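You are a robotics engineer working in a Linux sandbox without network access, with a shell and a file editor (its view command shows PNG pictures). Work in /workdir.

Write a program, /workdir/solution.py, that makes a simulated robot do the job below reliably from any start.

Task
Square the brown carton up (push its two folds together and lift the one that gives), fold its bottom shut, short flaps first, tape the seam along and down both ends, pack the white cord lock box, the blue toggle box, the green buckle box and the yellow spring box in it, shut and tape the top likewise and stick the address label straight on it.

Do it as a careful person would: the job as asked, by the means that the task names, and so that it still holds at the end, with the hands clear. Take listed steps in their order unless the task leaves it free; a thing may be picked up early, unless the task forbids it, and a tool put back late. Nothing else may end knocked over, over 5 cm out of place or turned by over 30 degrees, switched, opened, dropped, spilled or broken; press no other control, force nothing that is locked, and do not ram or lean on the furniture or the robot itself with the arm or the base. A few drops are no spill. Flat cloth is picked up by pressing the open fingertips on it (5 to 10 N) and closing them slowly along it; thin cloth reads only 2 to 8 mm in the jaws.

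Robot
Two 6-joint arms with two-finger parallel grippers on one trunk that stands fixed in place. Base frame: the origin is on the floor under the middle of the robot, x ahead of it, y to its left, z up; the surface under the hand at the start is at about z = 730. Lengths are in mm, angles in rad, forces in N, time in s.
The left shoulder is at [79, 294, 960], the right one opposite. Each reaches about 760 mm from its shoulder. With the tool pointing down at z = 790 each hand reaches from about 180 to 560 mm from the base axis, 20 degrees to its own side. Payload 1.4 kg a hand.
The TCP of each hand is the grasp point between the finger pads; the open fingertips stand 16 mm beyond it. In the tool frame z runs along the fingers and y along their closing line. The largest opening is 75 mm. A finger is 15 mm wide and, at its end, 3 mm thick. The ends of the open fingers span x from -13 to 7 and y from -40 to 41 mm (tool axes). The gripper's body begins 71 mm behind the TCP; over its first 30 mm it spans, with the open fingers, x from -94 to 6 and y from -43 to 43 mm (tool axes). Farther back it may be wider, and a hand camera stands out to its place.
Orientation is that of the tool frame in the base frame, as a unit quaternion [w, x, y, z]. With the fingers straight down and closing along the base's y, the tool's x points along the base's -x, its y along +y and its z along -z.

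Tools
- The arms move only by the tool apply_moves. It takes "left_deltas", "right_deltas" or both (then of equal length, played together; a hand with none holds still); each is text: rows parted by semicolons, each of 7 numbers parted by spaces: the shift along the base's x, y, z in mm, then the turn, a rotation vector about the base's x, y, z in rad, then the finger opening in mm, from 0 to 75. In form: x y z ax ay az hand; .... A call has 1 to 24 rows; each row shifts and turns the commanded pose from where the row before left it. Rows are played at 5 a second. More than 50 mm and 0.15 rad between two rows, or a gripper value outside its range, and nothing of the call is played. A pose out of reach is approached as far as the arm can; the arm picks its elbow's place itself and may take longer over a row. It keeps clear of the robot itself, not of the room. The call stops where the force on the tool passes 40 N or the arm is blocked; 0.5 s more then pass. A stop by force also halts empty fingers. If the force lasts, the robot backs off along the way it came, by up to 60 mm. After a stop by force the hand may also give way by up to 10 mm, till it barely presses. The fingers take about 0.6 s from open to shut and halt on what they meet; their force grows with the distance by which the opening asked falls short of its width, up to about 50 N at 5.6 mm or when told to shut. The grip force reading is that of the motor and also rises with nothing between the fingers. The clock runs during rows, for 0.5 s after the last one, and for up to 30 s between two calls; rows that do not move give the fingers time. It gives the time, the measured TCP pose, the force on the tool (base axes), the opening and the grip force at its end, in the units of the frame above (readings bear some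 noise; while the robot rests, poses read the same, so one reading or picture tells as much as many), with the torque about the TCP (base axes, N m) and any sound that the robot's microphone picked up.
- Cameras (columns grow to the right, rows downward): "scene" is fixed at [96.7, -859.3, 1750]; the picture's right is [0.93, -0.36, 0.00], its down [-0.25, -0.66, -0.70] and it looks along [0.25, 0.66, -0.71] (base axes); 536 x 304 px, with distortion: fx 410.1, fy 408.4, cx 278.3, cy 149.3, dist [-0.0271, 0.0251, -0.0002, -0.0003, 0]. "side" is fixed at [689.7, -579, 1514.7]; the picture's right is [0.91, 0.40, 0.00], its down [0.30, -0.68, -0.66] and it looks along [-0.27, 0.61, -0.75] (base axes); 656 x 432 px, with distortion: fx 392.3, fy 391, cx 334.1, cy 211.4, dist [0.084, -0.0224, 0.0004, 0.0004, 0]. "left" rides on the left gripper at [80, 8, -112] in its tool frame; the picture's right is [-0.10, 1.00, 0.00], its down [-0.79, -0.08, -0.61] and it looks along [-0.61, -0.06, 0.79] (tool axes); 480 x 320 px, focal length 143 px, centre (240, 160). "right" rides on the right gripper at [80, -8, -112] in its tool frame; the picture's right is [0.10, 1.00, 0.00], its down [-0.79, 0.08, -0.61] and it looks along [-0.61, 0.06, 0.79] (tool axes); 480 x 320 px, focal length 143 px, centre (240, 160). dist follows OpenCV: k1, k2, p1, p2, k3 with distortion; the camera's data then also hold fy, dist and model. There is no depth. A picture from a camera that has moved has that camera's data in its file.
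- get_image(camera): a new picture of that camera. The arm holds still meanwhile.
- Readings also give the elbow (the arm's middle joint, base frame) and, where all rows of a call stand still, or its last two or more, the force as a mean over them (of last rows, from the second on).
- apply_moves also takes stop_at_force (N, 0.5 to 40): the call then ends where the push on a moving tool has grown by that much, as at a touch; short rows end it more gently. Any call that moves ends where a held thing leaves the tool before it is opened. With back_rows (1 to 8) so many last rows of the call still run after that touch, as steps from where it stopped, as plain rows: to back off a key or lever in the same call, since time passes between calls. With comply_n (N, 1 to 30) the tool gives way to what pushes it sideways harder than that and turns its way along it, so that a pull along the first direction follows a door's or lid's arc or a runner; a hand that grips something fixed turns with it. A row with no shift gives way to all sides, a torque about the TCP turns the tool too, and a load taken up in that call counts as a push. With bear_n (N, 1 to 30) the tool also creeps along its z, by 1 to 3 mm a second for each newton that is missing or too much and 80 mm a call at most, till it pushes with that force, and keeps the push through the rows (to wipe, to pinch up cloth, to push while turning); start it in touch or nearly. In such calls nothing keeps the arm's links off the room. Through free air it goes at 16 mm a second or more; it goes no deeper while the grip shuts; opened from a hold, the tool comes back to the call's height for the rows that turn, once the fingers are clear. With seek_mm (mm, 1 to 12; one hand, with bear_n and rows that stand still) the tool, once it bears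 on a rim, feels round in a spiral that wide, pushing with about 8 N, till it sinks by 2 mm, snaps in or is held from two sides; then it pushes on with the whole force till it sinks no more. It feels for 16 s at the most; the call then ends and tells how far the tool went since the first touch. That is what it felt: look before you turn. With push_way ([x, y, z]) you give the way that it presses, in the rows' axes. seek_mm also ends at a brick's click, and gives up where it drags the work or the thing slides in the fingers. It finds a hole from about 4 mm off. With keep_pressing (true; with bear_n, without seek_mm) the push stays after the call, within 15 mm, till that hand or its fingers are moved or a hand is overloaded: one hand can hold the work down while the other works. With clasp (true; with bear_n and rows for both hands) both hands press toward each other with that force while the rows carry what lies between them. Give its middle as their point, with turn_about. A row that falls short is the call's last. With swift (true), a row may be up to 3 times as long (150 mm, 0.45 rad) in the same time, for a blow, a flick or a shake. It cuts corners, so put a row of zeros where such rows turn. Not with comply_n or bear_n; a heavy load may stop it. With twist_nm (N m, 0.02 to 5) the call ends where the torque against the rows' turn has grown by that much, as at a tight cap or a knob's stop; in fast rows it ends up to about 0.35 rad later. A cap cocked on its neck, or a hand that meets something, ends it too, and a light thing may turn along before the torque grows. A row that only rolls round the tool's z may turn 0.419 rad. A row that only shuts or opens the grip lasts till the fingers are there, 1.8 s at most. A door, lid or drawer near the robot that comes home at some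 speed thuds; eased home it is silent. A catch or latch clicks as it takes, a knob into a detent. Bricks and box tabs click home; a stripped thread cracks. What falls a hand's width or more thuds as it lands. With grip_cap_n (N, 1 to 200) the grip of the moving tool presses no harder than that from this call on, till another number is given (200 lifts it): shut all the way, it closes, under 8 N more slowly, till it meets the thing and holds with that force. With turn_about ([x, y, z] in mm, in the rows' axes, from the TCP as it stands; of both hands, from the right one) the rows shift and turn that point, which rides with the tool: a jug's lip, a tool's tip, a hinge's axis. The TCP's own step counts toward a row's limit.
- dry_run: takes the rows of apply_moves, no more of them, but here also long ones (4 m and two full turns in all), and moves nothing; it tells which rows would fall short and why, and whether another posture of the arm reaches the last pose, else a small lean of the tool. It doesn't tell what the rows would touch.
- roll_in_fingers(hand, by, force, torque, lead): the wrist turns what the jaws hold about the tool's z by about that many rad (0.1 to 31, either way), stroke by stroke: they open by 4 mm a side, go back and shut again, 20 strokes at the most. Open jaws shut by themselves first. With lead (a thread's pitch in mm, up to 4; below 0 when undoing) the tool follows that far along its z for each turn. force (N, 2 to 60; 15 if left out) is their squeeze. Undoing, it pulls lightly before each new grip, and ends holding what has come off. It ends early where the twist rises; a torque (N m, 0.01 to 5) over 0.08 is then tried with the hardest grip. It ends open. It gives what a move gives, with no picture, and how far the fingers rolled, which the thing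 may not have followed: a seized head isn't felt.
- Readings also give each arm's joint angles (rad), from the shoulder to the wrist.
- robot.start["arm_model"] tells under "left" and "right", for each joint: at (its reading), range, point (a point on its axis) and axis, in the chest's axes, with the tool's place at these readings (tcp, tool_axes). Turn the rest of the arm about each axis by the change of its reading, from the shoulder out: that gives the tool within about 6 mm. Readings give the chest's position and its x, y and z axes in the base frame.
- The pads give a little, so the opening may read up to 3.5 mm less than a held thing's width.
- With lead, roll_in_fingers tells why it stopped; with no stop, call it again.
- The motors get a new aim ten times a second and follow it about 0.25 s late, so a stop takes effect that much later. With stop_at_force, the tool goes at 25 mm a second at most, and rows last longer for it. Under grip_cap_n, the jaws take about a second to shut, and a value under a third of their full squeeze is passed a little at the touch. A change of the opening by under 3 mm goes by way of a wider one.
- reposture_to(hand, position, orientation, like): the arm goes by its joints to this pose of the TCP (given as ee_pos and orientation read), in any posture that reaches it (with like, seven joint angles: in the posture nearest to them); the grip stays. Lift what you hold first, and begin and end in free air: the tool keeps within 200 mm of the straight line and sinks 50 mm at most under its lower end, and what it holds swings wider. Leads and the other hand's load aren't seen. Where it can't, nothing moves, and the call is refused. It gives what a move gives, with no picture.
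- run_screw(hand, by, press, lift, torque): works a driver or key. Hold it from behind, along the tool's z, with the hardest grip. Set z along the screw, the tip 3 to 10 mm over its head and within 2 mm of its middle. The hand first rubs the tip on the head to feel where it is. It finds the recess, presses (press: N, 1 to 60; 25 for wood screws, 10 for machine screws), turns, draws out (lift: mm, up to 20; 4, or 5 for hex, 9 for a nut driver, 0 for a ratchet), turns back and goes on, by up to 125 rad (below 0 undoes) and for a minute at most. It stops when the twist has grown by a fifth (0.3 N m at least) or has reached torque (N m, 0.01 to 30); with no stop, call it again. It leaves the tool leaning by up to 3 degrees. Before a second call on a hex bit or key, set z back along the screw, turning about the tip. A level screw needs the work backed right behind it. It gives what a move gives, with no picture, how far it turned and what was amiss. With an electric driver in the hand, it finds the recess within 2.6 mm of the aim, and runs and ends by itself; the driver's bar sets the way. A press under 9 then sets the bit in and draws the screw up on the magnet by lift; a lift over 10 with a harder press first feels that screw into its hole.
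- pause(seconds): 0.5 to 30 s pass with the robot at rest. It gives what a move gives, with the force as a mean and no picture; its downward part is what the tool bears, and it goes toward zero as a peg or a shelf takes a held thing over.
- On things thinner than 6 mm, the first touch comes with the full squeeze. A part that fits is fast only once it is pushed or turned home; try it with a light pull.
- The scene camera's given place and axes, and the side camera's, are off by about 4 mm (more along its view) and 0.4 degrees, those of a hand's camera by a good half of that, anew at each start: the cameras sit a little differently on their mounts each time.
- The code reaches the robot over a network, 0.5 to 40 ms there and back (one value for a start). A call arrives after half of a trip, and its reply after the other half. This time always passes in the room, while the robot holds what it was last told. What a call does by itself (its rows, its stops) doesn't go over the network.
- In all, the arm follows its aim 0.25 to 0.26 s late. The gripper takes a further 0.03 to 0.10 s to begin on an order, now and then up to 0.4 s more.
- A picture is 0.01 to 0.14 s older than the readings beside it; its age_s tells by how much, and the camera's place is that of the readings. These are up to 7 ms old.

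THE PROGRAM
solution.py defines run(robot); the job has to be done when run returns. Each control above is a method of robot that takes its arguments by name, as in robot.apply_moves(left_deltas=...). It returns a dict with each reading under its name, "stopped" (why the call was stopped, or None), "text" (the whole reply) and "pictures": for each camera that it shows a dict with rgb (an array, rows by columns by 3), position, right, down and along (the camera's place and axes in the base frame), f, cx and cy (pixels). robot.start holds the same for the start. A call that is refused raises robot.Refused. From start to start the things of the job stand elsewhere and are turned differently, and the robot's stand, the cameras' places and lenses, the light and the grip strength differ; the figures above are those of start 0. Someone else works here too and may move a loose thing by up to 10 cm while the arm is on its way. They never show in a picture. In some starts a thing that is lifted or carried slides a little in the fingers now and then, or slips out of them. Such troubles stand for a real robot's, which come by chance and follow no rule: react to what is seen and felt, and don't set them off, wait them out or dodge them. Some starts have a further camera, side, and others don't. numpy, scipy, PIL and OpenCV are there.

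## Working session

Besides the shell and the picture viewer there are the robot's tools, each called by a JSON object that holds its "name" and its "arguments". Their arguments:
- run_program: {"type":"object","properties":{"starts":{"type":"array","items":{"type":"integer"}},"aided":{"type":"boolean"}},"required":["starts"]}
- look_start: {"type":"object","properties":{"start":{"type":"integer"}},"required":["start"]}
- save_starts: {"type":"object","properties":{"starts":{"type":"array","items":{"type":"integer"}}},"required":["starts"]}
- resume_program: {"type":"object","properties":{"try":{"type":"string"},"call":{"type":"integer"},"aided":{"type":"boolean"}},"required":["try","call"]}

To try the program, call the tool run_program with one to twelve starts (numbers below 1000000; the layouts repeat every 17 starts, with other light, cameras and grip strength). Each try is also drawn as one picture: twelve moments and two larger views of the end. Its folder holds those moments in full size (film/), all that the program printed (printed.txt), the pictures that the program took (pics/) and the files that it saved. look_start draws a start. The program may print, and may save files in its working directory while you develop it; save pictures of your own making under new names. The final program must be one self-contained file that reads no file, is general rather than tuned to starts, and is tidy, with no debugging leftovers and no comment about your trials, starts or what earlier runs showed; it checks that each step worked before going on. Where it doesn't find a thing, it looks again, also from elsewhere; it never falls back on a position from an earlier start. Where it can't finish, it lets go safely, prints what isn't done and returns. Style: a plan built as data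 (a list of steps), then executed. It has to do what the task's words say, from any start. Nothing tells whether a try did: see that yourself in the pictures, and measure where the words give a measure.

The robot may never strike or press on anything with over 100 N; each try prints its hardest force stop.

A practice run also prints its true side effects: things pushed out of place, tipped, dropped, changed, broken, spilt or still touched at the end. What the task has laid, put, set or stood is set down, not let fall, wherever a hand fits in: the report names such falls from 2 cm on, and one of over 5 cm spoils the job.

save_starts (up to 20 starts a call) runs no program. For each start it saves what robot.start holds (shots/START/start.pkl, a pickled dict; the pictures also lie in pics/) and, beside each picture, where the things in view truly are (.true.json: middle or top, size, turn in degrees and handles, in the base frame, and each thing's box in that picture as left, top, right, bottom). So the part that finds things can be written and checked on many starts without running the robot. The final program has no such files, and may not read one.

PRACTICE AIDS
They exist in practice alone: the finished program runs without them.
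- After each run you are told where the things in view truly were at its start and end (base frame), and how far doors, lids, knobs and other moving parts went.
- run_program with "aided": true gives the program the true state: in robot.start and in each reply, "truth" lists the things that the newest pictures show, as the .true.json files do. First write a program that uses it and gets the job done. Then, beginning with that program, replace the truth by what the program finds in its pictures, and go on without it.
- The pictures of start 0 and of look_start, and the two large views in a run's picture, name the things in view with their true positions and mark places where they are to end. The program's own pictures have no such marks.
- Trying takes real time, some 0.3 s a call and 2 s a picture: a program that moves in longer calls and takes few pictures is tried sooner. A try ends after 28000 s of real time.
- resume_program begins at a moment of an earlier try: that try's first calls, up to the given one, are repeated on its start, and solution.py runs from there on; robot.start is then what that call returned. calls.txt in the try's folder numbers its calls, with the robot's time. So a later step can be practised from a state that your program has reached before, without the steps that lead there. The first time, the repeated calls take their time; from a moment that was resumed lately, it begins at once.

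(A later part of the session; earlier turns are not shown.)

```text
truly, parts that move: brown carton back bottom flap turns from 90 (shut) to 0 (open) degrees: 0 at the start, 0 to 90.6 on the way, 89.9 at the end; brown carton right bottom flap turns from 90 (shut) to 0 (open) degrees: -0 at the start, -0 to 163.9 on the way, 96.2 at the end; brown carton front bottom flap turns from 90 (shut) to 0 (open) degrees: 0 at the start, 0 to 90.6 on the way, 90.1 at the end; brown carton left bottom flap turns from 90 (shut) to 0 (open) degrees: 0 at the start, 0 to 163.7 on the way, 89.8 at the end; brown carton back wall turns from 90 (shut) to 0 (open) degrees: 178 at the start, 45 to 178 on the way, 92.6 at the end; brown carton right wall turns from 90 (shut) to 0 (open) degrees: 2 at the start, 2 to 135 on the way, 87.4 at the end; brown carton left wall turns from 90 (shut) to 0 (open) degrees: 2 at the start, 2 to 135 on the way, 87.4 at the end; brown carton back top flap turns from 90 (shut) to 0 (open) degrees: 0 at the start, 0 to 1.6 on the way, 0.1 at the end
END step 16 failed #996 sim 1877 real 3222 cpu 459 pics 363

start 28: the program ran to its end; ended at 1622 s after 940 calls; force stops 1, the hardest at 40 N; side effects: none; picture: runs/083_start28/film.png
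truly, at the start (base frame, mm): brown carton middle [392.0, 102.0, 732.0], turned -62.0 degrees; white cord lock box middle [595.0, 243.0, 748.0], turned -92.0 degrees; brown carton inside top [357.0, 84.0, 808.0], turned -62.0 degrees; blue toggle box middle [619.0, 440.0, 748.0], turned -49.0 degrees; green buckle box middle [408.0, 334.0, 748.0], turned -169.0 degrees; yellow spring box middle [446.0, 452.0, 748.0], turned -135.0 degrees; address label middle [623.0, -159.0, 805.0], turned -111.0 degrees; brown carton front bottom flap middle [318.0, 63.0, 732.0], turned to 0.0 degrees (shut 90.0, open 0.0); brown carton left bottom flap middle [305.0, 96.0, 738.0], turned to 0.0 degrees (shut 90.0, open 0.0); brown carton back bottom flap middle [388.0, -70.0, 741.0], turned to 0.0 degrees (shut 90.0, open 0.0); brown carton left wall middle [375.0, 133.0, 738.0], turned to 2.0 degrees (shut 90.0, open 0.0); brown carton back wall middle [462.0, -30.0, 741.0], turned to 178.0 degrees (shut 90.0, open 0.0); brown carton left top flap middle [446.0, 171.0, 738.0], turned to 0.0 degrees (shut 90.0, open 0.0); brown carton front top flap middle [466.0, 142.0, 732.0], turned to 0.0 degrees (shut 90.0, open 0.0); brown carton back top flap middle [536.0, 9.0, 741.0], turned to 0.0 degrees (shut 90.0, open 0.0)
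truly, at the end (base frame, mm): brown carton middle [525.0, 96.0, 777.0], turned -93.0 degrees; white cord lock box middle [451.0, 153.0, 755.0], turned -7.0 degrees; brown carton inside top [448.0, 100.0, 738.0], turned -93.0 degrees; blue toggle box middle [448.0, 89.0, 751.0], turned 176.0 degrees; green buckle box middle [452.0, 160.0, 791.0], turned -5.0 degrees; address label middle [461.0, 89.0, 826.0], turned 178.0 degrees; brown carton left top flap middle [452.0, 174.0, 819.0], turned to 89.9 degrees (shut 90.0, open 0.0); brown carton left wall middle [454.0, 212.0, 777.0], turned to 90.2 degrees (shut 90.0, open 0.0); brown carton back top flap middle [410.0, 103.0, 823.0], turned to 90.0 degrees (shut 90.0, open 0.0); brown carton back wall middle [372.0, 105.0, 777.0], turned to 89.8 degrees (shut 90.0, open 0.0); brown carton left bottom flap middle [452.0, 174.0, 735.0], turned to 89.7 degrees (shut 90.0, open 0.0); brown carton front top flap middle [487.0, 98.0, 823.0], turned to 90.3 degrees (shut 90.0, open 0.0); brown carton back bottom flap middle [410.0, 103.0, 732.0], turned to 90.0 degrees (shut 90.0, open 0.0); brown carton right top flap middle [444.0, 26.0, 813.0], turned to 99.2 degrees (shut 90.0, open 0.0); red tape gun middle [565.0, -351.0, 759.0], turned 0.0 degrees; brown carton right wall middle [442.0, -11.0, 777.0], turned to 90.2 degrees (shut 90.0, open 0.0)
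truly, parts that move: brown carton front bottom flap turns from 90 (shut) to 0 (open) degrees: 0 at the start, -1.5 to 90.9 on the way, 90 at the end; brown carton left bottom flap turns from 90 (shut) to 0 (open) degrees: 0 at the start, 0 to 160 on the way, 89.7 at the end; brown carton back bottom flap turns from 90 (shut) to 0 (open) degrees: 0 at the start, -1.4 to 90.8 on the way, 90 at the end; brown carton left wall turns from 90 (shut) to 0 (open) degrees: 2 at the start, 2 to 135 on the way, 90.2 at the end; brown carton back wall turns from 90 (shut) to 0 (open) degrees: 178 at the start, 45 to 178 on the way, 89.8 at the end; brown carton left top flap turns from 90 (shut) to 0 (open) degrees: 0 at the start, 0 to 97.2 on the way, 89.9 at the end; brown carton front top flap turns from 90 (shut) to 0 (open) degrees: 0 at the start, -0.4 to 90.3 on the way, 90.3 at the end; brown carton back top flap turns from 90 (shut) to 0 (open) degrees: 0 at the start, -0.4 to 90.7 on the way, 90 at the end
END step 28 done #940 sim 1622 real 2942 cpu 121 pics 294

start 32: the program ran to its end; ended at 1696 s after 973 calls; force stops 0; side effects: pk gun is still touched; picture: runs/083_start32/film.png
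truly, at the start (base frame, mm): white cord lock box middle [453.0, 36.0, 748.0], turned 8.0 degrees; brown carton inside top [299.0, -123.0, 808.0], turned -136.0 degrees; blue toggle box middle [534.0, 186.0, 748.0], turned 44.0 degrees; green buckle box middle [572.0, -15.0, 748.0], turned 141.0 degrees; yellow spring box middle [644.0, 65.0, 748.0], turned -93.0 degrees; address label middle [303.0, -485.0, 805.0], turned -148.0 degrees; brown carton front top flap middle [385.0, -213.0, 732.0], turned to 0.0 degrees (shut 90.0, open 0.0); brown carton left top flap middle [407.0, -186.0, 738.0], turned to 0.0 degrees (shut 90.0, open 0.0); brown carton left wall middle [352.0, -128.0, 738.0], turned to 2.0 degrees (shut 90.0, open 0.0); brown carton back top flap middle [276.0, -316.0, 741.0], turned to 0.0 degrees (shut 90.0, open 0.0); brown carton back wall middle [219.0, -256.0, 741.0], turned to 178.0 degrees (shut 90.0, open 0.0); brown carton left bottom flap middle [297.0, -70.0, 738.0], turned to 0.0 degrees (shut 90.0, open 0.0); brown carton front bottom flap middle [269.0, -92.0, 732.0], turned to 0.0 degrees (shut 90.0, open 0.0); brown carton back bottom flap middle [161.0, -195.0, 741.0], turned to 0.0 degrees (shut 90.0, open 0.0); carton leaflet middle [626.0, -296.0, 863.0], turned -130.0 degrees; label feeder middle [317.0, -507.0, 767.0], turned -148.0 degrees
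truly, at the end (base frame, mm): 
truly, parts that move: brown carton front top flap turns from 90 (shut) to 0 (open) degrees: 0 at the start, -1.3 to 1.3 on the way, 0.8 at the end; brown carton left top flap turns from 90 (shut) to 0 (open) degrees: 0 at the start, 0 to 0 on the way, -0 at the end; brown carton left wall turns from 90 (shut) to 0 (open) degrees: 2 at the start, 2 to 135 on the way, 87.4 at the end; brown carton back top flap turns from 90 (shut) to 0 (open) degrees: 0 at the start, -1.2 to 1.9 on the way, 1.2 at the end; brown carton back wall turns from 90 (shut) to 0 (open) degrees: 178 at the start, 45 to 178 on the way, 92.6 at the end; brown carton left bottom flap turns from 90 (shut) to 0 (open) degrees: 0 at the start, 0 to 160.6 on the way, 97.4 at the end; brown carton front bottom flap turns from 90 (shut) to 0 (open) degrees: 0 at the start, -1.5 to 90.8 on the way, 90.4 at the end; brown carton back bottom flap turns from 90 (shut) to 0 (open) degrees: 0 at the start, -1.5 to 90.6 on the way, 90.4 at the end
/workdir/lib0.py:142: RuntimeWarning: Mean of empty slice.
  R=Rot.align_vectors(np.vstack([Y-Y.mean(0)]+VY),np.vstack([X-X.mean(0)]+VX))[0].as_matrix()
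  ret = ret.dtype.type(ret / rcount)
END step 11 troubles #973 sim 1696 real 2952 cpu 221 pics 318

start 33: the program ran to its end; ended at 1812 s after 1082 calls; force stops 0; side effects: none; picture: runs/083_start33/film.png
truly, at the start (base frame, mm): white cord lock box middle [316.0, 261.0, 748.0], turned -95.0 degrees; brown carton inside top [366.0, -13.0, 808.0], turned -67.0 degrees; blue toggle box middle [673.0, 347.0, 748.0], turned 12.0 degrees; green buckle box middle [609.0, 132.0, 748.0], turned -152.0 degrees; yellow spring box middle [426.0, 333.0, 748.0], turned 42.0 degrees; address label middle [705.0, -304.0, 805.0], turned -72.0 degrees; brown carton left bottom flap middle [315.0, 3.0, 738.0], turned to 0.0 degrees (shut 90.0, open 0.0); brown carton front bottom flap middle [325.0, -31.0, 732.0], turned to 0.0 degrees (shut 90.0, open 0.0); brown carton left wall middle [388.0, 34.0, 738.0], turned to 2.0 degrees (shut 90.0, open 0.0); brown carton back bottom flap middle [384.0, -169.0, 741.0], turned to 0.0 degrees (shut 90.0, open 0.0); brown carton right bottom flap middle [401.0, -199.0, 734.0], turned to -0.0 degrees (shut 90.0, open 0.0); brown carton back wall middle [461.0, -136.0, 741.0], turned to 178.0 degrees (shut 90.0, open 0.0); brown carton left top flap middle [462.0, 66.0, 738.0], turned to 0.0 degrees (shut 90.0, open 0.0); brown carton front top flap middle [479.0, 35.0, 732.0], turned to 0.0 degrees (shut 90.0, open 0.0); brown carton right wall middle [475.0, -168.0, 734.0], turned to 2.0 degrees (shut 90.0, open 0.0); brown carton back top flap middle [538.0, -103.0, 741.0], turned to 0.0 degrees (shut 90.0, open 0.0)
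truly, at the end (base frame, mm): brown carton middle [496.0, -13.0, 777.0], turned -52.0 degrees; white cord lock box middle [411.0, -12.0, 755.0], turned 38.0 degrees; brown carton inside top [435.0, -60.0, 738.0], turned -52.0 degrees; blue toggle box middle [441.0, -68.0, 751.0], turned -144.0 degrees; green buckle box middle [405.0, -9.0, 791.0], turned 38.0 degrees; yellow spring box middle [438.0, -61.0, 787.0], turned -143.0 degrees; address label middle [424.0, -94.0, 825.0], turned 38.0 degrees; brown carton back wall middle [376.0, -109.0, 777.0], turned to 91.3 degrees (shut 90.0, open 0.0); brown carton back top flap middle [406.0, -86.0, 823.0], turned to 90.2 degrees (shut 90.0, open 0.0); red tape gun middle [478.0, -337.0, 759.0], turned -1.0 degrees; brown carton right top flap middle [481.0, -120.0, 813.0], turned to 99.1 degrees (shut 90.0, open 0.0); brown carton right wall middle [504.0, -150.0, 777.0], turned to 88.7 degrees (shut 90.0, open 0.0); brown carton left wall middle [368.0, 28.0, 777.0], turned to 88.7 degrees (shut 90.0, open 0.0); brown carton back bottom flap middle [406.0, -86.0, 732.0], turned to 90.0 degrees (shut 90.0, open 0.0); brown carton right bottom flap middle [480.0, -120.0, 739.0], turned to 95.0 degrees (shut 90.0, open 0.0); brown carton left top flap middle [392.0, -2.0, 819.0], turned to 89.9 degrees (shut 90.0, open 0.0)
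truly, parts that move: brown carton left bottom flap turns from 90 (shut) to 0 (open) degrees: 0 at the start, 0 to 162.7 on the way, 89.7 at the end; brown carton front bottom flap turns from 90 (shut) to 0 (open) degrees: 0 at the start, 0 to 90.8 on the way, 90 at the end; brown carton left wall turns from 90 (shut) to 0 (open) degrees: 2 at the start, 2 to 135 on the way, 88.7 at the end; brown carton back bottom flap turns from 90 (shut) to 0 (open) degrees: 0 at the start, 0 to 90.7 on the way, 90 at the end; brown carton right bottom flap turns from 90 (shut) to 0 (open) degrees: -0 at the start, -0 to 163.5 on the way, 95 at the end; brown carton back wall turns from 90 (shut) to 0 (open) degrees: 178 at the start, 45 to 178 on the way, 91.3 at the end; brown carton left top flap turns from 90 (shut) to 0 (open) degrees: 0 at the start, 0 to 97.1 on the way, 89.9 at the end; brown carton front top flap turns from 90 (shut) to 0 (open) degrees: 0 at the start, -0.6 to 90.3 on the way, 90.1 at the end
END step 28 done #1082 sim 1812 real 3304 cpu 142 pics 339

start 34: the program ran to its end; ended at 1783 s after 1065 calls; force stops 0; side effects: none; picture: runs/083_start34/film.png
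truly, at the start (base frame, mm): brown carton middle [360.0, -31.0, 732.0], turned -71.0 degrees; white cord lock box middle [332.0, 212.0, 748.0], turned 29.0 degrees; brown carton inside top [322.0, -44.0, 808.0], turned -71.0 degrees; blue toggle box middle [457.0, 361.0, 748.0], turned 37.0 degrees; green buckle box middle [471.0, 257.0, 748.0], turned 160.0 degrees; yellow spring box middle [592.0, 223.0, 748.0], turned 68.0 degrees; address label middle [638.0, -318.0, 805.0], turned -106.0 degrees; brown carton left bottom flap middle [273.0, -24.0, 738.0], turned to 0.0 degrees (shut 90.0, open 0.0); brown carton front bottom flap middle [280.0, -58.0, 732.0], turned to 0.0 degrees (shut 90.0, open 0.0); brown carton left wall middle [348.0, 2.0, 738.0], turned to 2.0 degrees (shut 90.0, open 0.0); brown carton back bottom flap middle [329.0, -200.0, 741.0], turned to 0.0 degrees (shut 90.0, open 0.0); brown carton left top flap middle [424.0, 28.0, 738.0], turned to 0.0 degrees (shut 90.0, open 0.0); brown carton back wall middle [408.0, -173.0, 741.0], turned to 178.0 degrees (shut 90.0, open 0.0); brown carton front top flap middle [439.0, -4.0, 732.0], turned to 0.0 degrees (shut 90.0, open 0.0); brown carton right bottom flap middle [344.0, -232.0, 734.0], turned to -0.0 degrees (shut 90.0, open 0.0); brown carton back top flap middle [488.0, -145.0, 741.0], turned to 0.0 degrees (shut 90.0, open 0.0)
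truly, at the end (base frame, mm): white cord lock box middle [439.0, 109.0, 755.0], turned 179.0 degrees; brown carton inside top [429.0, 57.0, 738.0], turned -90.0 degrees; blue toggle box middle [440.0, 44.0, 753.0], turned -180.0 degrees; green buckle box middle [439.0, 120.0, 791.0], turned 1.0 degrees; yellow spring box middle [430.0, 60.0, 788.0], turned 179.0 degrees; address label middle [395.0, 60.0, 825.0], turned 0.0 degrees; red tape gun middle [390.0, -347.0, 759.0], turned 34.0 degrees; brown carton left top flap middle [428.0, 133.0, 819.0], turned to 89.9 degrees (shut 90.0, open 0.0); brown carton left wall middle [429.0, 171.0, 777.0], turned to 91.5 degrees (shut 90.0, open 0.0); brown carton back top flap middle [390.0, 61.0, 823.0], turned to 90.2 degrees (shut 90.0, open 0.0); brown carton back wall middle [352.0, 61.0, 777.0], turned to 88.5 degrees (shut 90.0, open 0.0); brown carton left bottom flap middle [428.0, 133.0, 735.0], turned to 89.7 degrees (shut 90.0, open 0.0); brown carton front top flap middle [467.0, 57.0, 823.0], turned to 90.2 degrees (shut 90.0, open 0.0); brown carton right wall middle [428.0, -53.0, 777.0], turned to 91.5 degrees (shut 90.0, open 0.0); brown carton back bottom flap middle [390.0, 61.0, 732.0], turned to 90.0 degrees (shut 90.0, open 0.0); brown carton right top flap middle [429.0, -15.0, 813.0], turned to 99.4 degrees (shut 90.0, open 0.0)
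truly, parts that move: brown carton left bottom flap turns from 90 (shut) to 0 (open) degrees: 0 at the start, 0 to 160.9 on the way, 89.7 at the end; brown carton front bottom flap turns from 90 (shut) to 0 (open) degrees: 0 at the start, -1.5 to 90.9 on the way, 90 at the end; brown carton left wall turns from 90 (shut) to 0 (open) degrees: 2 at the start, 2 to 135 on the way, 91.5 at the end; brown carton back bottom flap turns from 90 (shut) to 0 (open) degrees: 0 at the start, -1.4 to 90.6 on the way, 90 at the end; brown carton left top flap turns from 90 (shut) to 0 (open) degrees: 0 at the start, 0 to 97.1 on the way, 89.9 at the end; brown carton back wall turns from 90 (shut) to 0 (open) degrees: 178 at the start, 45 to 178 on the way, 88.5 at the end; brown carton front top flap turns from 90 (shut) to 0 (open) degrees: 0 at the start, 0 to 90.3 on the way, 90.2 at the end; brown carton right bottom flap turns from 90 (shut) to 0 (open) degrees: -0 at the start, -0 to 163.5 on the way, 89.7 at the end
END step 28 done #1065 sim 1783 real 3282 cpu 131 pics 328

start 35: the program ran to its end; ended at 1805 s after 1074 calls; force stops 0; side effects: none; picture: runs/083_start35/film.png
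truly, at the start (base frame, mm): white cord lock box middle [693.0, 300.0, 748.0], turned -23.0 degrees; brown carton inside top [458.0, 123.0, 808.0], turned -90.0 degrees; blue toggle box middle [652.0, 437.0, 748.0], turned -132.0 degrees; green buckle box middle [469.0, 429.0, 748.0], turned -12.0 degrees; yellow spring box middle [538.0, 504.0, 748.0], turned -176.0 degrees; address label middle [693.0, -257.0, 805.0], turned -90.0 degrees; brown carton back bottom flap middle [414.0, -27.0, 741.0], turned to 0.0 degrees (shut 90.0, open 0.0); brown carton right bottom flap middle [418.0, -62.0, 734.0], turned to -0.0 degrees (shut 90.0, open 0.0); brown carton front bottom flap middle [414.0, 123.0, 732.0], turned to 0.0 degrees (shut 90.0, open 0.0); brown carton back wall middle [498.0, -27.0, 741.0], turned to 178.0 degrees (shut 90.0, open 0.0); brown carton left bottom flap middle [418.0, 158.0, 738.0], turned to 0.0 degrees (shut 90.0, open 0.0); brown carton right wall middle [498.0, -62.0, 734.0], turned to 2.0 degrees (shut 90.0, open 0.0); brown carton left wall middle [498.0, 158.0, 738.0], turned to 2.0 degrees (shut 90.0, open 0.0); brown carton back top flap middle [582.0, -27.0, 741.0], turned to 0.0 degrees (shut 90.0, open 0.0); brown carton right top flap middle [578.0, -62.0, 734.0], turned to -0.0 degrees (shut 90.0, open 0.0); brown carton left top flap middle [578.0, 158.0, 738.0], turned to 0.0 degrees (shut 90.0, open 0.0)
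truly, at the end (base frame, mm): brown carton middle [523.0, 21.0, 777.0], turned -119.0 degrees; white cord lock box middle [482.0, 101.0, 755.0], turned 152.0 degrees; brown carton inside top [455.0, 57.0, 738.0], turned -119.0 degrees; blue toggle box middle [461.0, 41.0, 751.0], turned -26.0 degrees; green buckle box middle [488.0, 112.0, 791.0], turned 152.0 degrees; yellow spring box middle [464.0, 49.0, 787.0], turned -28.0 degrees; address label middle [424.0, 74.0, 825.0], turned -28.0 degrees; brown carton back wall middle [386.0, 91.0, 777.0], turned to 91.6 degrees (shut 90.0, open 0.0); brown carton back top flap middle [419.0, 72.0, 823.0], turned to 90.2 degrees (shut 90.0, open 0.0); brown carton left top flap middle [490.0, 120.0, 819.0], turned to 89.9 degrees (shut 90.0, open 0.0); brown carton left wall middle [508.0, 154.0, 777.0], turned to 88.4 degrees (shut 90.0, open 0.0); red tape gun middle [528.0, -357.0, 759.0], turned -1.0 degrees; brown carton right wall middle [401.0, -43.0, 777.0], turned to 88.4 degrees (shut 90.0, open 0.0); brown carton back bottom flap middle [419.0, 72.0, 732.0], turned to 90.0 degrees (shut 90.0, open 0.0); brown carton left bottom flap middle [490.0, 120.0, 735.0], turned to 89.7 degrees (shut 90.0, open 0.0); brown carton right top flap middle [418.0, -9.0, 813.0], turned to 99.1 degrees (shut 90.0, open 0.0)
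truly, parts that move: brown carton back bottom flap turns from 90 (shut) to 0 (open) degrees: 0 at the start, -1.1 to 90.6 on the way, 90 at the end; brown carton right bottom flap turns from 90 (shut) to 0 (open) degrees: -0 at the start, -0 to 163.2 on the way, 94.8 at the end; brown carton front bottom flap turns from 90 (shut) to 0 (open) degrees: 0 at the start, -1.4 to 90.8 on the way, 90 at the end; brown carton back wall turns from 90 (shut) to 0 (open) degrees: 178 at the start, 45 to 178 on the way, 91.6 at the end; brown carton left bottom flap turns from 90 (shut) to 0 (open) degrees: 0 at the start, 0 to 163.7 on the way, 89.7 at the end; brown carton right wall turns from 90 (shut) to 0 (open) degrees: 2 at the start, 2 to 135 on the way, 88.4 at the end; brown carton left wall turns from 90 (shut) to 0 (open) degrees: 2 at the start, 2 to 135 on the way, 88.4 at the end; brown carton back top flap turns from 90 (shut) to 0 (open) degrees: 0 at the start, -1.4 to 90.6 on the way, 90.2 at the end
END step 28 done #1074 sim 1805 real 3237 cpu 239 pics 351

start 39: the program ran to its end; ended at 1728 s after 1013 calls; force stops 0; side effects: none; picture: runs/083_start39/film.png
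truly, at the start (base frame, mm): brown carton middle [464.0, -10.0, 732.0], turned -48.0 degrees; white cord lock box middle [430.0, 217.0, 748.0], turned -160.0 degrees; brown carton inside top [435.0, -37.0, 808.0], turned -48.0 degrees; blue toggle box middle [477.0, 323.0, 748.0], turned -153.0 degrees; green buckle box middle [626.0, 172.0, 748.0], turned 34.0 degrees; yellow spring box middle [599.0, 427.0, 748.0], turned 106.0 degrees; address label middle [791.0, -240.0, 805.0], turned -116.0 degrees; brown carton left bottom flap middle [381.0, -37.0, 738.0], turned to 0.0 degrees (shut 90.0, open 0.0); brown carton front bottom flap middle [402.0, -66.0, 732.0], turned to 0.0 degrees (shut 90.0, open 0.0); brown carton left wall middle [441.0, 16.0, 738.0], turned to 2.0 degrees (shut 90.0, open 0.0); brown carton back bottom flap middle [502.0, -178.0, 741.0], turned to 0.0 degrees (shut 90.0, open 0.0); brown carton left top flap middle [500.0, 69.0, 738.0], turned to 0.0 degrees (shut 90.0, open 0.0); brown carton front top flap middle [527.0, 46.0, 732.0], turned to 0.0 degrees (shut 90.0, open 0.0); brown carton right bottom flap middle [528.0, -201.0, 734.0], turned to -0.0 degrees (shut 90.0, open 0.0); brown carton back wall middle [564.0, -122.0, 741.0], turned to 178.0 degrees (shut 90.0, open 0.0); brown carton back top flap middle [627.0, -66.0, 741.0], turned to 0.0 degrees (shut 90.0, open 0.0)
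truly, at the end (base frame, mm): white cord lock box middle [423.0, 107.0, 755.0], turned -1.0 degrees; brown carton inside top [420.0, 59.0, 738.0], turned -88.0 degrees; blue toggle box middle [426.0, 49.0, 751.0], turned 1.0 degrees; green buckle box middle [423.0, 117.0, 791.0], turned 180.0 degrees; yellow spring box middle [441.0, 55.0, 787.0], turned -180.0 degrees; address label middle [388.0, 49.0, 826.0], turned 1.0 degrees; brown carton left top flap middle [419.0, 131.0, 819.0], turned to 89.9 degrees (shut 90.0, open 0.0); brown carton left wall middle [416.0, 169.0, 777.0], turned to 88.4 degrees (shut 90.0, open 0.0); brown carton back top flap middle [381.0, 54.0, 823.0], turned to 90.2 degrees (shut 90.0, open 0.0); brown carton left bottom flap middle [419.0, 131.0, 735.0], turned to 89.7 degrees (shut 90.0, open 0.0); brown carton back wall middle [343.0, 53.0, 777.0], turned to 91.6 degrees (shut 90.0, open 0.0); brown carton front top flap middle [459.0, 61.0, 823.0], turned to 90.1 degrees (shut 90.0, open 0.0); red tape gun middle [525.0, -369.0, 759.0], turned -8.0 degrees; brown carton right wall middle [423.0, -54.0, 777.0], turned to 88.4 degrees (shut 90.0, open 0.0); brown carton right top flap middle [421.0, -17.0, 813.0], turned to 99.2 degrees (shut 90.0, open 0.0); brown carton back bottom flap middle [381.0, 54.0, 732.0], turned to 90.0 degrees (shut 90.0, open 0.0)
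truly, parts that move: brown carton left bottom flap turns from 90 (shut) to 0 (open) degrees: 0 at the start, 0 to 164.1 on the way, 89.7 at the end; brown carton front bottom flap turns from 90 (shut) to 0 (open) degrees: 0 at the start, -1.5 to 90.6 on the way, 90 at the end; brown carton left wall turns from 90 (shut) to 0 (open) degrees: 2 at the start, 2 to 135 on the way, 88.4 at the end; brown carton back bottom flap turns from 90 (shut) to 0 (open) degrees: 0 at the start, -1.5 to 90.6 on the way, 90 at the end; brown carton left top flap turns from 90 (shut) to 0 (open) degrees: 0 at the start, 0 to 97.1 on the way, 89.9 at the end; brown carton front top flap turns from 90 (shut) to 0 (open) degrees: 0 at the start, -0.6 to 90.3 on the way, 90.1 at the end; brown carton right bottom flap turns from 90 (shut) to 0 (open) degrees: -0 at the start, -0 to 164 on the way, 94.4 at the end; brown carton back wall turns from 90 (shut) to 0 (open) degrees: 178 at the start, 45 to 178 on the way, 91.6 at the end
END step 28 done #1013 sim 1728 real 3229 cpu 164 pics 328

start 41: the program ran to its end; ended at 1940 s after 1112 calls; force stops 0; side effects: none; picture: runs/083_start41/film.png
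truly, at the start (base frame, mm): white cord lock box middle [598.0, 183.0, 748.0], turned 31.0 degrees; brown carton inside top [365.0, 108.0, 808.0], turned -89.0 degrees; blue toggle box middle [323.0, 342.0, 748.0], turned -47.0 degrees; green buckle box middle [601.0, 33.0, 748.0], turned 62.0 degrees; yellow spring box middle [455.0, 328.0, 748.0], turned -171.0 degrees; address label middle [607.0, -334.0, 805.0], turned -54.0 degrees; brown carton back bottom flap middle [324.0, -43.0, 741.0], turned to 0.0 degrees (shut 90.0, open 0.0); brown carton back wall middle [408.0, -41.0, 741.0], turned to 178.0 degrees (shut 90.0, open 0.0); brown carton front bottom flap middle [321.0, 107.0, 732.0], turned to 0.0 degrees (shut 90.0, open 0.0); brown carton left bottom flap middle [324.0, 142.0, 738.0], turned to 0.0 degrees (shut 90.0, open 0.0); brown carton back top flap middle [492.0, -39.0, 741.0], turned to 0.0 degrees (shut 90.0, open 0.0); brown carton left wall middle [404.0, 144.0, 738.0], turned to 2.0 degrees (shut 90.0, open 0.0); brown carton front top flap middle [488.0, 111.0, 732.0], turned to 0.0 degrees (shut 90.0, open 0.0); brown carton left top flap middle [483.0, 146.0, 738.0], turned to 0.0 degrees (shut 90.0, open 0.0)
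truly, at the end (base frame, mm): brown carton middle [502.0, -19.0, 777.0], turned -50.0 degrees; white cord lock box middle [416.0, -17.0, 755.0], turned -139.0 degrees; green buckle box middle [442.0, -60.0, 788.0], turned -139.0 degrees; yellow spring box middle [400.0, -17.0, 791.0], turned 41.0 degrees; address label middle [427.0, -94.0, 825.0], turned 38.0 degrees; brown carton back wall middle [381.0, -114.0, 777.0], turned to 88.3 degrees (shut 90.0, open 0.0); brown carton back top flap middle [410.0, -89.0, 823.0], turned to 90.3 degrees (shut 90.0, open 0.0); brown carton right top flap middle [490.0, -123.0, 813.0], turned to 99.1 degrees (shut 90.0, open 0.0); brown carton right wall middle [513.0, -153.0, 777.0], turned to 91.7 degrees (shut 90.0, open 0.0); brown carton back bottom flap middle [410.0, -89.0, 732.0], turned to 90.0 degrees (shut 90.0, open 0.0); red tape gun middle [496.0, -484.0, 759.0], turned -9.0 degrees; brown carton left top flap middle [394.0, -10.0, 819.0], turned to 90.0 degrees (shut 90.0, open 0.0); brown carton front top flap middle [473.0, -44.0, 823.0], turned to 90.1 degrees (shut 90.0, open 0.0); brown carton left wall middle [370.0, 20.0, 777.0], turned to 91.7 degrees (shut 90.0, open 0.0); label feeder middle [628.0, -319.0, 767.0], turned -54.0 degrees; brown carton left bottom flap middle [394.0, -10.0, 735.0], turned to 89.7 degrees (shut 90.0, open 0.0)
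truly, parts that move: brown carton back bottom flap turns from 90 (shut) to 0 (open) degrees: 0 at the start, -1.5 to 90.6 on the way, 90 at the end; brown carton back wall turns from 90 (shut) to 0 (open) degrees: 178 at the start, 45 to 178 on the way, 88.3 at the end; brown carton front bottom flap turns from 90 (shut) to 0 (open) degrees: 0 at the start, -1.5 to 90.7 on the way, 90 at the end; brown carton left bottom flap turns from 90 (shut) to 0 (open) degrees: 0 at the start, 0 to 160.1 on the way, 89.7 at the end; brown carton back top flap turns from 90 (shut) to 0 (open) degrees: 0 at the start, -1.3 to 90.6 on the way, 90.3 at the end; brown carton left wall turns from 90 (shut) to 0 (open) degrees: 2 at the start, 2 to 135 on the way, 91.7 at the end; brown carton front top flap turns from 90 (shut) to 0 (open) degrees: 0 at the start, -0.5 to 90.4 on the way, 90.1 at the end; brown carton left top flap turns from 90 (shut) to 0 (open) degrees: 0 at the start, 0 to 97.2 on the way, 90 at the end
END step 28 done #1112 sim 1939 real 3533 cpu 245 pics 366

start 43: the program ran to its end; ended at 1655 s after 984 calls; force stops 0; side effects: none; picture: runs/083_start43/film.png
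truly, at the start (base frame, mm): white cord lock box middle [373.0, 212.0, 748.0], turned -74.0 degrees; brown carton inside top [414.0, 15.0, 808.0], turned -106.0 degrees; blue toggle box middle [292.0, 322.0, 748.0], turned 14.0 degrees; green buckle box middle [547.0, 243.0, 748.0], turned 58.0 degrees; yellow spring box middle [434.0, 345.0, 748.0], turned -71.0 degrees; address label middle [685.0, -301.0, 805.0], turned -91.0 degrees; brown carton back bottom flap middle [329.0, -116.0, 741.0], turned to 0.0 degrees (shut 90.0, open 0.0); brown carton front bottom flap middle [371.0, 27.0, 732.0], turned to 0.0 degrees (shut 90.0, open 0.0); brown carton right bottom flap middle [322.0, -151.0, 734.0], turned to -0.0 degrees (shut 90.0, open 0.0); brown carton left bottom flap middle [385.0, 60.0, 738.0], turned to 0.0 degrees (shut 90.0, open 0.0); brown carton back wall middle [409.0, -140.0, 741.0], turned to 178.0 degrees (shut 90.0, open 0.0); brown carton right wall middle [399.0, -174.0, 734.0], turned to 2.0 degrees (shut 90.0, open 0.0); brown carton left wall middle [461.0, 37.0, 738.0], turned to 2.0 degrees (shut 90.0, open 0.0); brown carton back top flap middle [489.0, -164.0, 741.0], turned to 0.0 degrees (shut 90.0, open 0.0); brown carton right top flap middle [476.0, -197.0, 734.0], turned to -0.0 degrees (shut 90.0, open 0.0); brown carton front top flap middle [532.0, -20.0, 732.0], turned to 0.0 degrees (shut 90.0, open 0.0)
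truly, at the end (base frame, mm): brown carton middle [507.0, 28.0, 777.0], turned -110.0 degrees; white cord lock box middle [464.0, 95.0, 755.0], turned 159.0 degrees; brown carton inside top [434.0, 54.0, 738.0], turned -110.0 degrees; blue toggle box middle [443.0, 38.0, 753.0], turned 160.0 degrees; green buckle box middle [467.0, 107.0, 791.0], turned 161.0 degrees; address label middle [399.0, 62.0, 826.0], turned -19.0 degrees; red tape gun middle [442.0, -415.0, 759.0], turned -19.0 degrees; brown carton left top flap middle [459.0, 122.0, 819.0], turned to 90.0 degrees (shut 90.0, open 0.0); brown carton back top flap middle [397.0, 64.0, 823.0], turned to 90.3 degrees (shut 90.0, open 0.0); brown carton left wall middle [471.0, 158.0, 777.0], turned to 88.5 degrees (shut 90.0, open 0.0); brown carton back wall middle [361.0, 77.0, 777.0], turned to 91.5 degrees (shut 90.0, open 0.0); brown carton right wall middle [396.0, -53.0, 777.0], turned to 88.5 degrees (shut 90.0, open 0.0); brown carton left bottom flap middle [459.0, 122.0, 735.0], turned to 89.7 degrees (shut 90.0, open 0.0); brown carton front top flap middle [471.0, 41.0, 823.0], turned to 90.1 degrees (shut 90.0, open 0.0); brown carton right top flap middle [408.0, -17.0, 813.0], turned to 99.4 degrees (shut 90.0, open 0.0); brown carton back bottom flap middle [397.0, 64.0, 732.0], turned to 90.0 degrees (shut 90.0, open 0.0)
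truly, parts that move: brown carton back bottom flap turns from 90 (shut) to 0 (open) degrees: 0 at the start, -1.5 to 90.6 on the way, 90 at the end; brown carton front bottom flap turns from 90 (shut) to 0 (open) degrees: 0 at the start, -1.5 to 90.5 on the way, 90 at the end; brown carton right bottom flap turns from 90 (shut) to 0 (open) degrees: -0 at the start, -0 to 163.7 on the way, 89.7 at the end; brown carton left bottom flap turns from 90 (shut) to 0 (open) degrees: 0 at the start, 0 to 161.8 on the way, 89.7 at the end; brown carton back wall turns from 90 (shut) to 0 (open) degrees: 178 at the start, 45 to 178 on the way, 91.5 at the end; brown carton right wall turns from 90 (shut) to 0 (open) degrees: 2 at the start, 2 to 135 on the way, 88.5 at the end; brown carton left wall turns from 90 (shut) to 0 (open) degrees: 2 at the start, 2 to 135 on the way, 88.5 at the end; brown carton back top flap turns from 90 (shut) to 0 (open) degrees: 0 at the start, -1.2 to 90.6 on the way, 90.3 at the end
END step 28 done #984 sim 1655 real 2971 cpu 144 pics 323
```

```bash
cd /workdir
tools/tr 083 | cut -c1-200; cat /tmp/feas2.txt | awk '/^[A-Z]/{n=0} {if(n++<3)print}'
```

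```text
-- *
SQ 0
    504,74/119 [2, 30, 30, 1]
    482,95/119 [3, 30, 30, 0]
SQ -20
    468,81/119 [15, 30, 30, 3]
    490,60/119 [13, 30, 30, 3]
FOLD 0
    437,177/89 [19, -108, 17, 22, 2, 8]
    458,155/89 [20, -108, 14, 30, 3, -5]
FOLD -20
    394,177/105 [20, -21, 28, 30, 8, 29]
    437,134/105 [20, -21, 18, 30, 16, 25]
TAPE 0
    539,25/140 [13, 24]
    518,46/140 [12, 30]
TAPE -20
    490,60/148 [16, 30]
    525,10/140 [16, 27]
HALF 0
    490,102/45 [29, 30]
    468,124/45 [29, 29]
HALF -20
    497,67/45 [29, 30]
    475,88/45 [29, 29]
TUMB 0
    479,134/89 [30, 30]
    475,131/99 [30, 30]
TUMB -20
    444,141/89 [30, 30]
    440,138/99 [30, 30]
FILL 0
    454,152/100 [21, 22, 23, 20, 17, 14, 13, 10, 22]
    412,194/100 [21, 22, 23, 20, 20, 27, 11, 8, 25]
FILL -20
    415,155/110 [21, 22, 23, 20, 20, 30, 19, 18, 30]
    437,134/110 [21, 22, 23, 20, 17, 25, 21, 20, 26]
LAB 0
    468,81/135 [23, 20]
    447,102/135 [23, 19]
LAB -20
    475,46/135 [23, 28]
    454,67/135 [23, 27]grep: /workdir/runs/0083_start*/log.txt: No such file or directory
```

```bash
cd /workdir && cat tools/tr tools/lh; tools/tr 83 | cut -c1-200
```

```text
#!/bin/bash
# troubles of a run
for d in /workdir/runs/0$1_start*; do echo "-- ${d##*start}"; grep -E "TROUBLE|refused|Error" $d/log.txt | sed -E 's/TROUBLE //; s/the arm stopped \(stopped in row [0-9]+ //; s/; the commanded.*//' | cut -c1-${2:-130}; done
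#!/bin/bash
# lh run start from to [exclude pattern]: very compact log
/workdir/tools/lg $1 $2 . $3 $4 | grep -vE "${5:-steer|confirm (gun|blue|yellow|green|white)|see gun}" | sed -E 's/confirm carton/cc/; s/see carton/sc/; s/ real .*//; s/ d[0-9.]+ / /; s/ \[90 90 90 90\]//; s/; the commanded pose.*//' | cut -c1-150
-- 21
#160 fold the far bottom flap: the long flap does not fold
#274 tape the bottom from one end: (right hand): the held thing left the tool
#562 pack box 2 of 4: the blue toggle box has moved
#704 fold the short top flaps: (left hand): the force on the tool passed its limit at 40 N (the readings are from after the stop)
#726 fold the short top flaps: (left hand): the force on the tool passed its limit at 40 N (the readings are from after the stop)
#747 fold the short top flaps: (left hand): the force on the tool passed its limit at 40 N (the readings are from after the stop)
#806 fold the short top flaps: not yet as it should be
#857 fold the short top flaps: (left hand): the force on the tool passed its limit at 41 N (the readings are from after the stop)
#877 fold the short top flaps: (left hand): the force on the tool passed its limit at 42 N (the readings are from after the stop)
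-- 23
-- 27
#445 stand the carton top up: the fingers missed the blue toggle box
#613 pack box 3 of 4: (left hand): the held thing left the tool
#712 pack box 4 of 4: no box can be taken
#773 pack box 4 of 4: no box can be taken
#823 pack box 4 of 4: no box can be taken
#896 pack box 4 of 4: no box can be taken
#940 pack box 4 of 4: the carton does not get to its place
#990 pack box 4 of 4: no box can be taken
-- 28
#841 stick the address label on: (left hand): the force on the tool passed its limit at 40 N (the readings are from after the stop
-- 32
#55 open the flat carton: no free way for the right arm
#82 open the flat carton: no free way for the right arm
#105 open the flat carton: the white cord lock box has moved
#395 tape the bottom from one end: the carton has moved
#446 tape the bottom from one end: the carton has moved
#496 tape the bottom from one end: the carton has moved
#728 turn the carton round: the green buckle box has moved
#746 turn the carton round: (left hand): the arm was blocked
#973 lay the carton on its side: no free way for the right arm
-- 33
#87 open the flat carton: not yet as it should be
#267 tape the bottom from one end: (right hand): the held thing left the tool
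#659 pack box 4 of 4: (left hand): the held thing left the tool
#1035 put the tape gun back: (right hand): the held thing left the tool
-- 34
#417 tape the bottom from the other end: (right hand): the arm was blocked
-- 35
#430 pack box 1 of 4: (left hand): the held thing left the tool
#456 pack box 1 of 4: (left hand): the held thing left the tool
#641 pack box 4 of 4: (left hand): the held thing left the tool
#727 fold the near top flap: the right arm falls short
-- 39
#802 tape the top from the other end: the carton has moved
-- 41
#610 pack box 4 of 4: no box can be taken
#659 pack box 4 of 4: no box can be taken
-- 43
```

```bash
cd /workdir && tools/lh 83 21 470 730 | tail -50; cat dev.py | head -150 | grep -n "def \|snap" 
```

```text
#523 see white 20/6 lrs 520,389/-33 err [-5 11 0] -1.9
#543 held left 26/7 lrs 367,6/10 err [1 3 0] -0.0 tilt 12
#548 cc 161/6 lrs 376,56/99 sk-1 [-2 5 2 0] err [0 1 0] 0.5 sk-2 fl[0 5 0 0]
#550 in L[-2 -3 1][0 1 1] R[-6 -3 -2][1 0 0]
#556 packed white 22/1 lrs 371,-1/7 err [0 1 1] -0.6 tilt 2
== 14 pack box 2 of 4 #556 967s
#556 sc 179/4 lrs 376,56/99 sk-1 [-2 5 1 0] err [0 1 0] 0.5 sk-2 fl[0 5 0 0]
#556 see blue 42/14 lrs 322,375/73 err [-3 4 0] 1.1
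#562 TROUBLE pack box 2 of 4: the blue toggle box has moved
#571 sc 166/7 lrs 376,56/98 sk-2 [-1 5 3 0] err [0 1 0] -0.0 sk-2 fl[0 5 nan 0]
#571 see blue 28/3 lrs 321,306/78 err [0 2 0] 2.9
#589 held left 19/6 lrs 367,68/9 err [1 5 -2] 1.6 tilt 11
#594 cc 174/8 lrs 375,56/99 sk-1 [-2 5 2 0] err [0 2 0] 0.5 sk-2 fl[0 5 0 0]
#596 in L[-4 -4 2][0 0 2] R[-3 -1 -1][0 1 0]
#602 packed blue 43/24 lrs 359,63/13 err [0 1 0] 3.7
== 15 pack box 3 of 4 #602 1027s
#602 sc 179/8 lrs 376,56/99 sk-1 [-2 4 1 0] err [0 1 0] 0.5 sk-2 fl[0 5 0 0]
#602 see green 66/7 lrs 618,170/8 err [2 3 0] 1.0
#614 put green 380,375/-0
 !! 617 the left forearm leant on something, up to 6 N
 !! 620 the left forearm leant on something, up to 12 N
 !! 621 the left forearm leant on something, up to 6 N
#624 see green 68/11 lrs 379,374/1 err [2 6 0] 0.1
 !! 625 the left forearm leant on something, up to 7 N
#643 held left 25/14 lrs 388,-1/13 err [2 4 0] 0.5 tilt 16
#648 held left 24/14 lrs 389,-3/12 err [2 4 0] 0.3 tilt 16
#653 held left 24/14 lrs 390,-3/12 err [3 4 0] 0.3 tilt 16
#658 cc 166/7 lrs 375,56/99 sk-1 [-2 4 1 0] err [0 1 0] 0.4 sk-2 fl[0 5 0 0]
#659 in L[-1 -1 -1][0 0 0] R[-4 -1 -3][0 0 0]
#665 packed green 54/2 lrs 382,-8/7 err [1 -1 -1] 0.1
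== 16 pack box 4 of 4 #665 1104s
#665 sc 176/5 lrs 375,56/99 sk-1 [-2 4 1 0] err [0 1 0] 0.5 sk-2 fl[0 5 0 0]
#665 see yellow 39/14 lrs 496,222/-43 err [3 13 0] -6.5
#684 held left 28/6 lrs 365,58/10 err [1 4 1] 0.7 tilt 25
#689 cc 169/5 lrs 375,56/99 sk-1 [-2 4 1 0] err [0 2 0] 0.6 sk-2 fl[0 5 0 0]
#690 in L[-4 1 -4][0 0 -1] R[-4 0 -3][-1 1 -1]
#696 packed yellow 43/26 lrs 360,55/10 err [-1 2 0] 0.7
== 17 fold the short top flaps #696 1146s
#696 sc 172/7 lrs 374,56/99 sk-1 [-2 5 0 -1] err [-1 2 0] 0.5 sk-2 fl[0 5 0 0]
#703 cc 167/4 lrs 375,56/99 sk-1 [-1 4 -3 -2] err [0 2 0] 0.5 sk-2 fl[0 5 0 0]
 !! 704 stopped in row 14 (left hand): the force on the tool passed its limit at 40 N (the readings are from after the stop)
 !! 704 stop left trail 55mm 20deg F[0 2 1] push [-1 4 -2]
 !! 704 stop right trail 50mm 4deg F[1 -1 0] push [0 -1 -8]
#704 TROUBLE fold the short top flaps: the arm stopped (stopped in row 14 (left hand): the force on the tool passed its limit at 40 N (the readings ar
#719 sc 188/7 lrs 376,54/99 sk-1 [0 4 4 1] err [0 1 0] -0.1 sk-2 fl[2 5 2 0]
#725 cc 158/4 lrs 375,55/99 sk-1 [0 4 2 -2] err [-1 2 0] 0.3 sk-2 fl[2 5 2 0]
 !! 726 stopped in row 21 (left hand): the force on the tool passed its limit at 40 N (the readings are from after the stop)
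 !! 726 stop left trail 67mm 4deg F[0 0 3] push [-1 4 -2]
 !! 726 stop right trail 49mm 4deg F[1 -1 0] push [0 -1 -8]
#726 TROUBLE fold the short top flaps: the arm stopped (stopped in row 21 (left hand): the force on the tool passed its limit at 40 N (the readings ar
10:def log(*a):
13:    def __init__(s,r,n=0): s.r=r; s.n=n; s.start=r.start; s.Refused=r.Refused; s.truth=r.start.get('truth',[]); s.pics=0; s.t0=time.time(); s.limit=1e9
14:    def __getattr__(s,k):
16:        def g(**kw):
28:def TT(m): return {t['name'].replace('brown carton ',''):t for t in m.robot.truth}
29:def true_carton(T):
35:def rundir(run,start): return '/workdir/runs/%03d_start%d'%(int(run),int(start))
36:def slim(v):
38:def fat(w,d):
41:def dump(m,file,**more):
44:def look(run,start,n):
48:def cstr(c): return PP(c)+' sk%.0f %s'%(c.skew,c.flaps[0].round())+(' tilt %.0f'%np.degrees(np.arccos(min(1,c.pose[2,2]))) if .05<c.pose[2,2]<.999 else ' lies'*bool(c.lies()))
49:def tcarton(m):
52:def gun_truth(m):
58:    def view_of(m,name,picture):
60:    def peek(m,note,name=None,s=None,views=None):
79:    def restart(m,h):
83:    def recover(m):
86:    def put(m,h,pose): log('#%d put'%m.robot.n,m.arms[h].held.name.split()[0],PP(m.arms[h].held.at(pose))); super().put(h,pose)
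87:    def drag(m,n,way,c): log('#%d drag'%m.robot.n,n,PP(way[-1]),[round(x.merit) for x in c]); super().drag(n,way,c)
88:    def clasp(m,n,way,c): log('#%d clasp'%m.robot.n,PP(way[-1]),[round(x.merit) for x in c]); super().clasp(n,way,c)
89:def drive(robot,last=99,troubles=3,minutes=60,resume=None,snap=(),first=None):
91:    cv2.setNumThreads(1); Dev.SNAP=snap; k0=0; count=[0]
96:    def say(*a):
112:def cam_pose(p):
115:def draw(v,things,s=1.0,classes=False,reach=3):
124:def zoom(v,things,centre,half,classes=False,size=300,reach=3):
130:def picfile(d,n):
```

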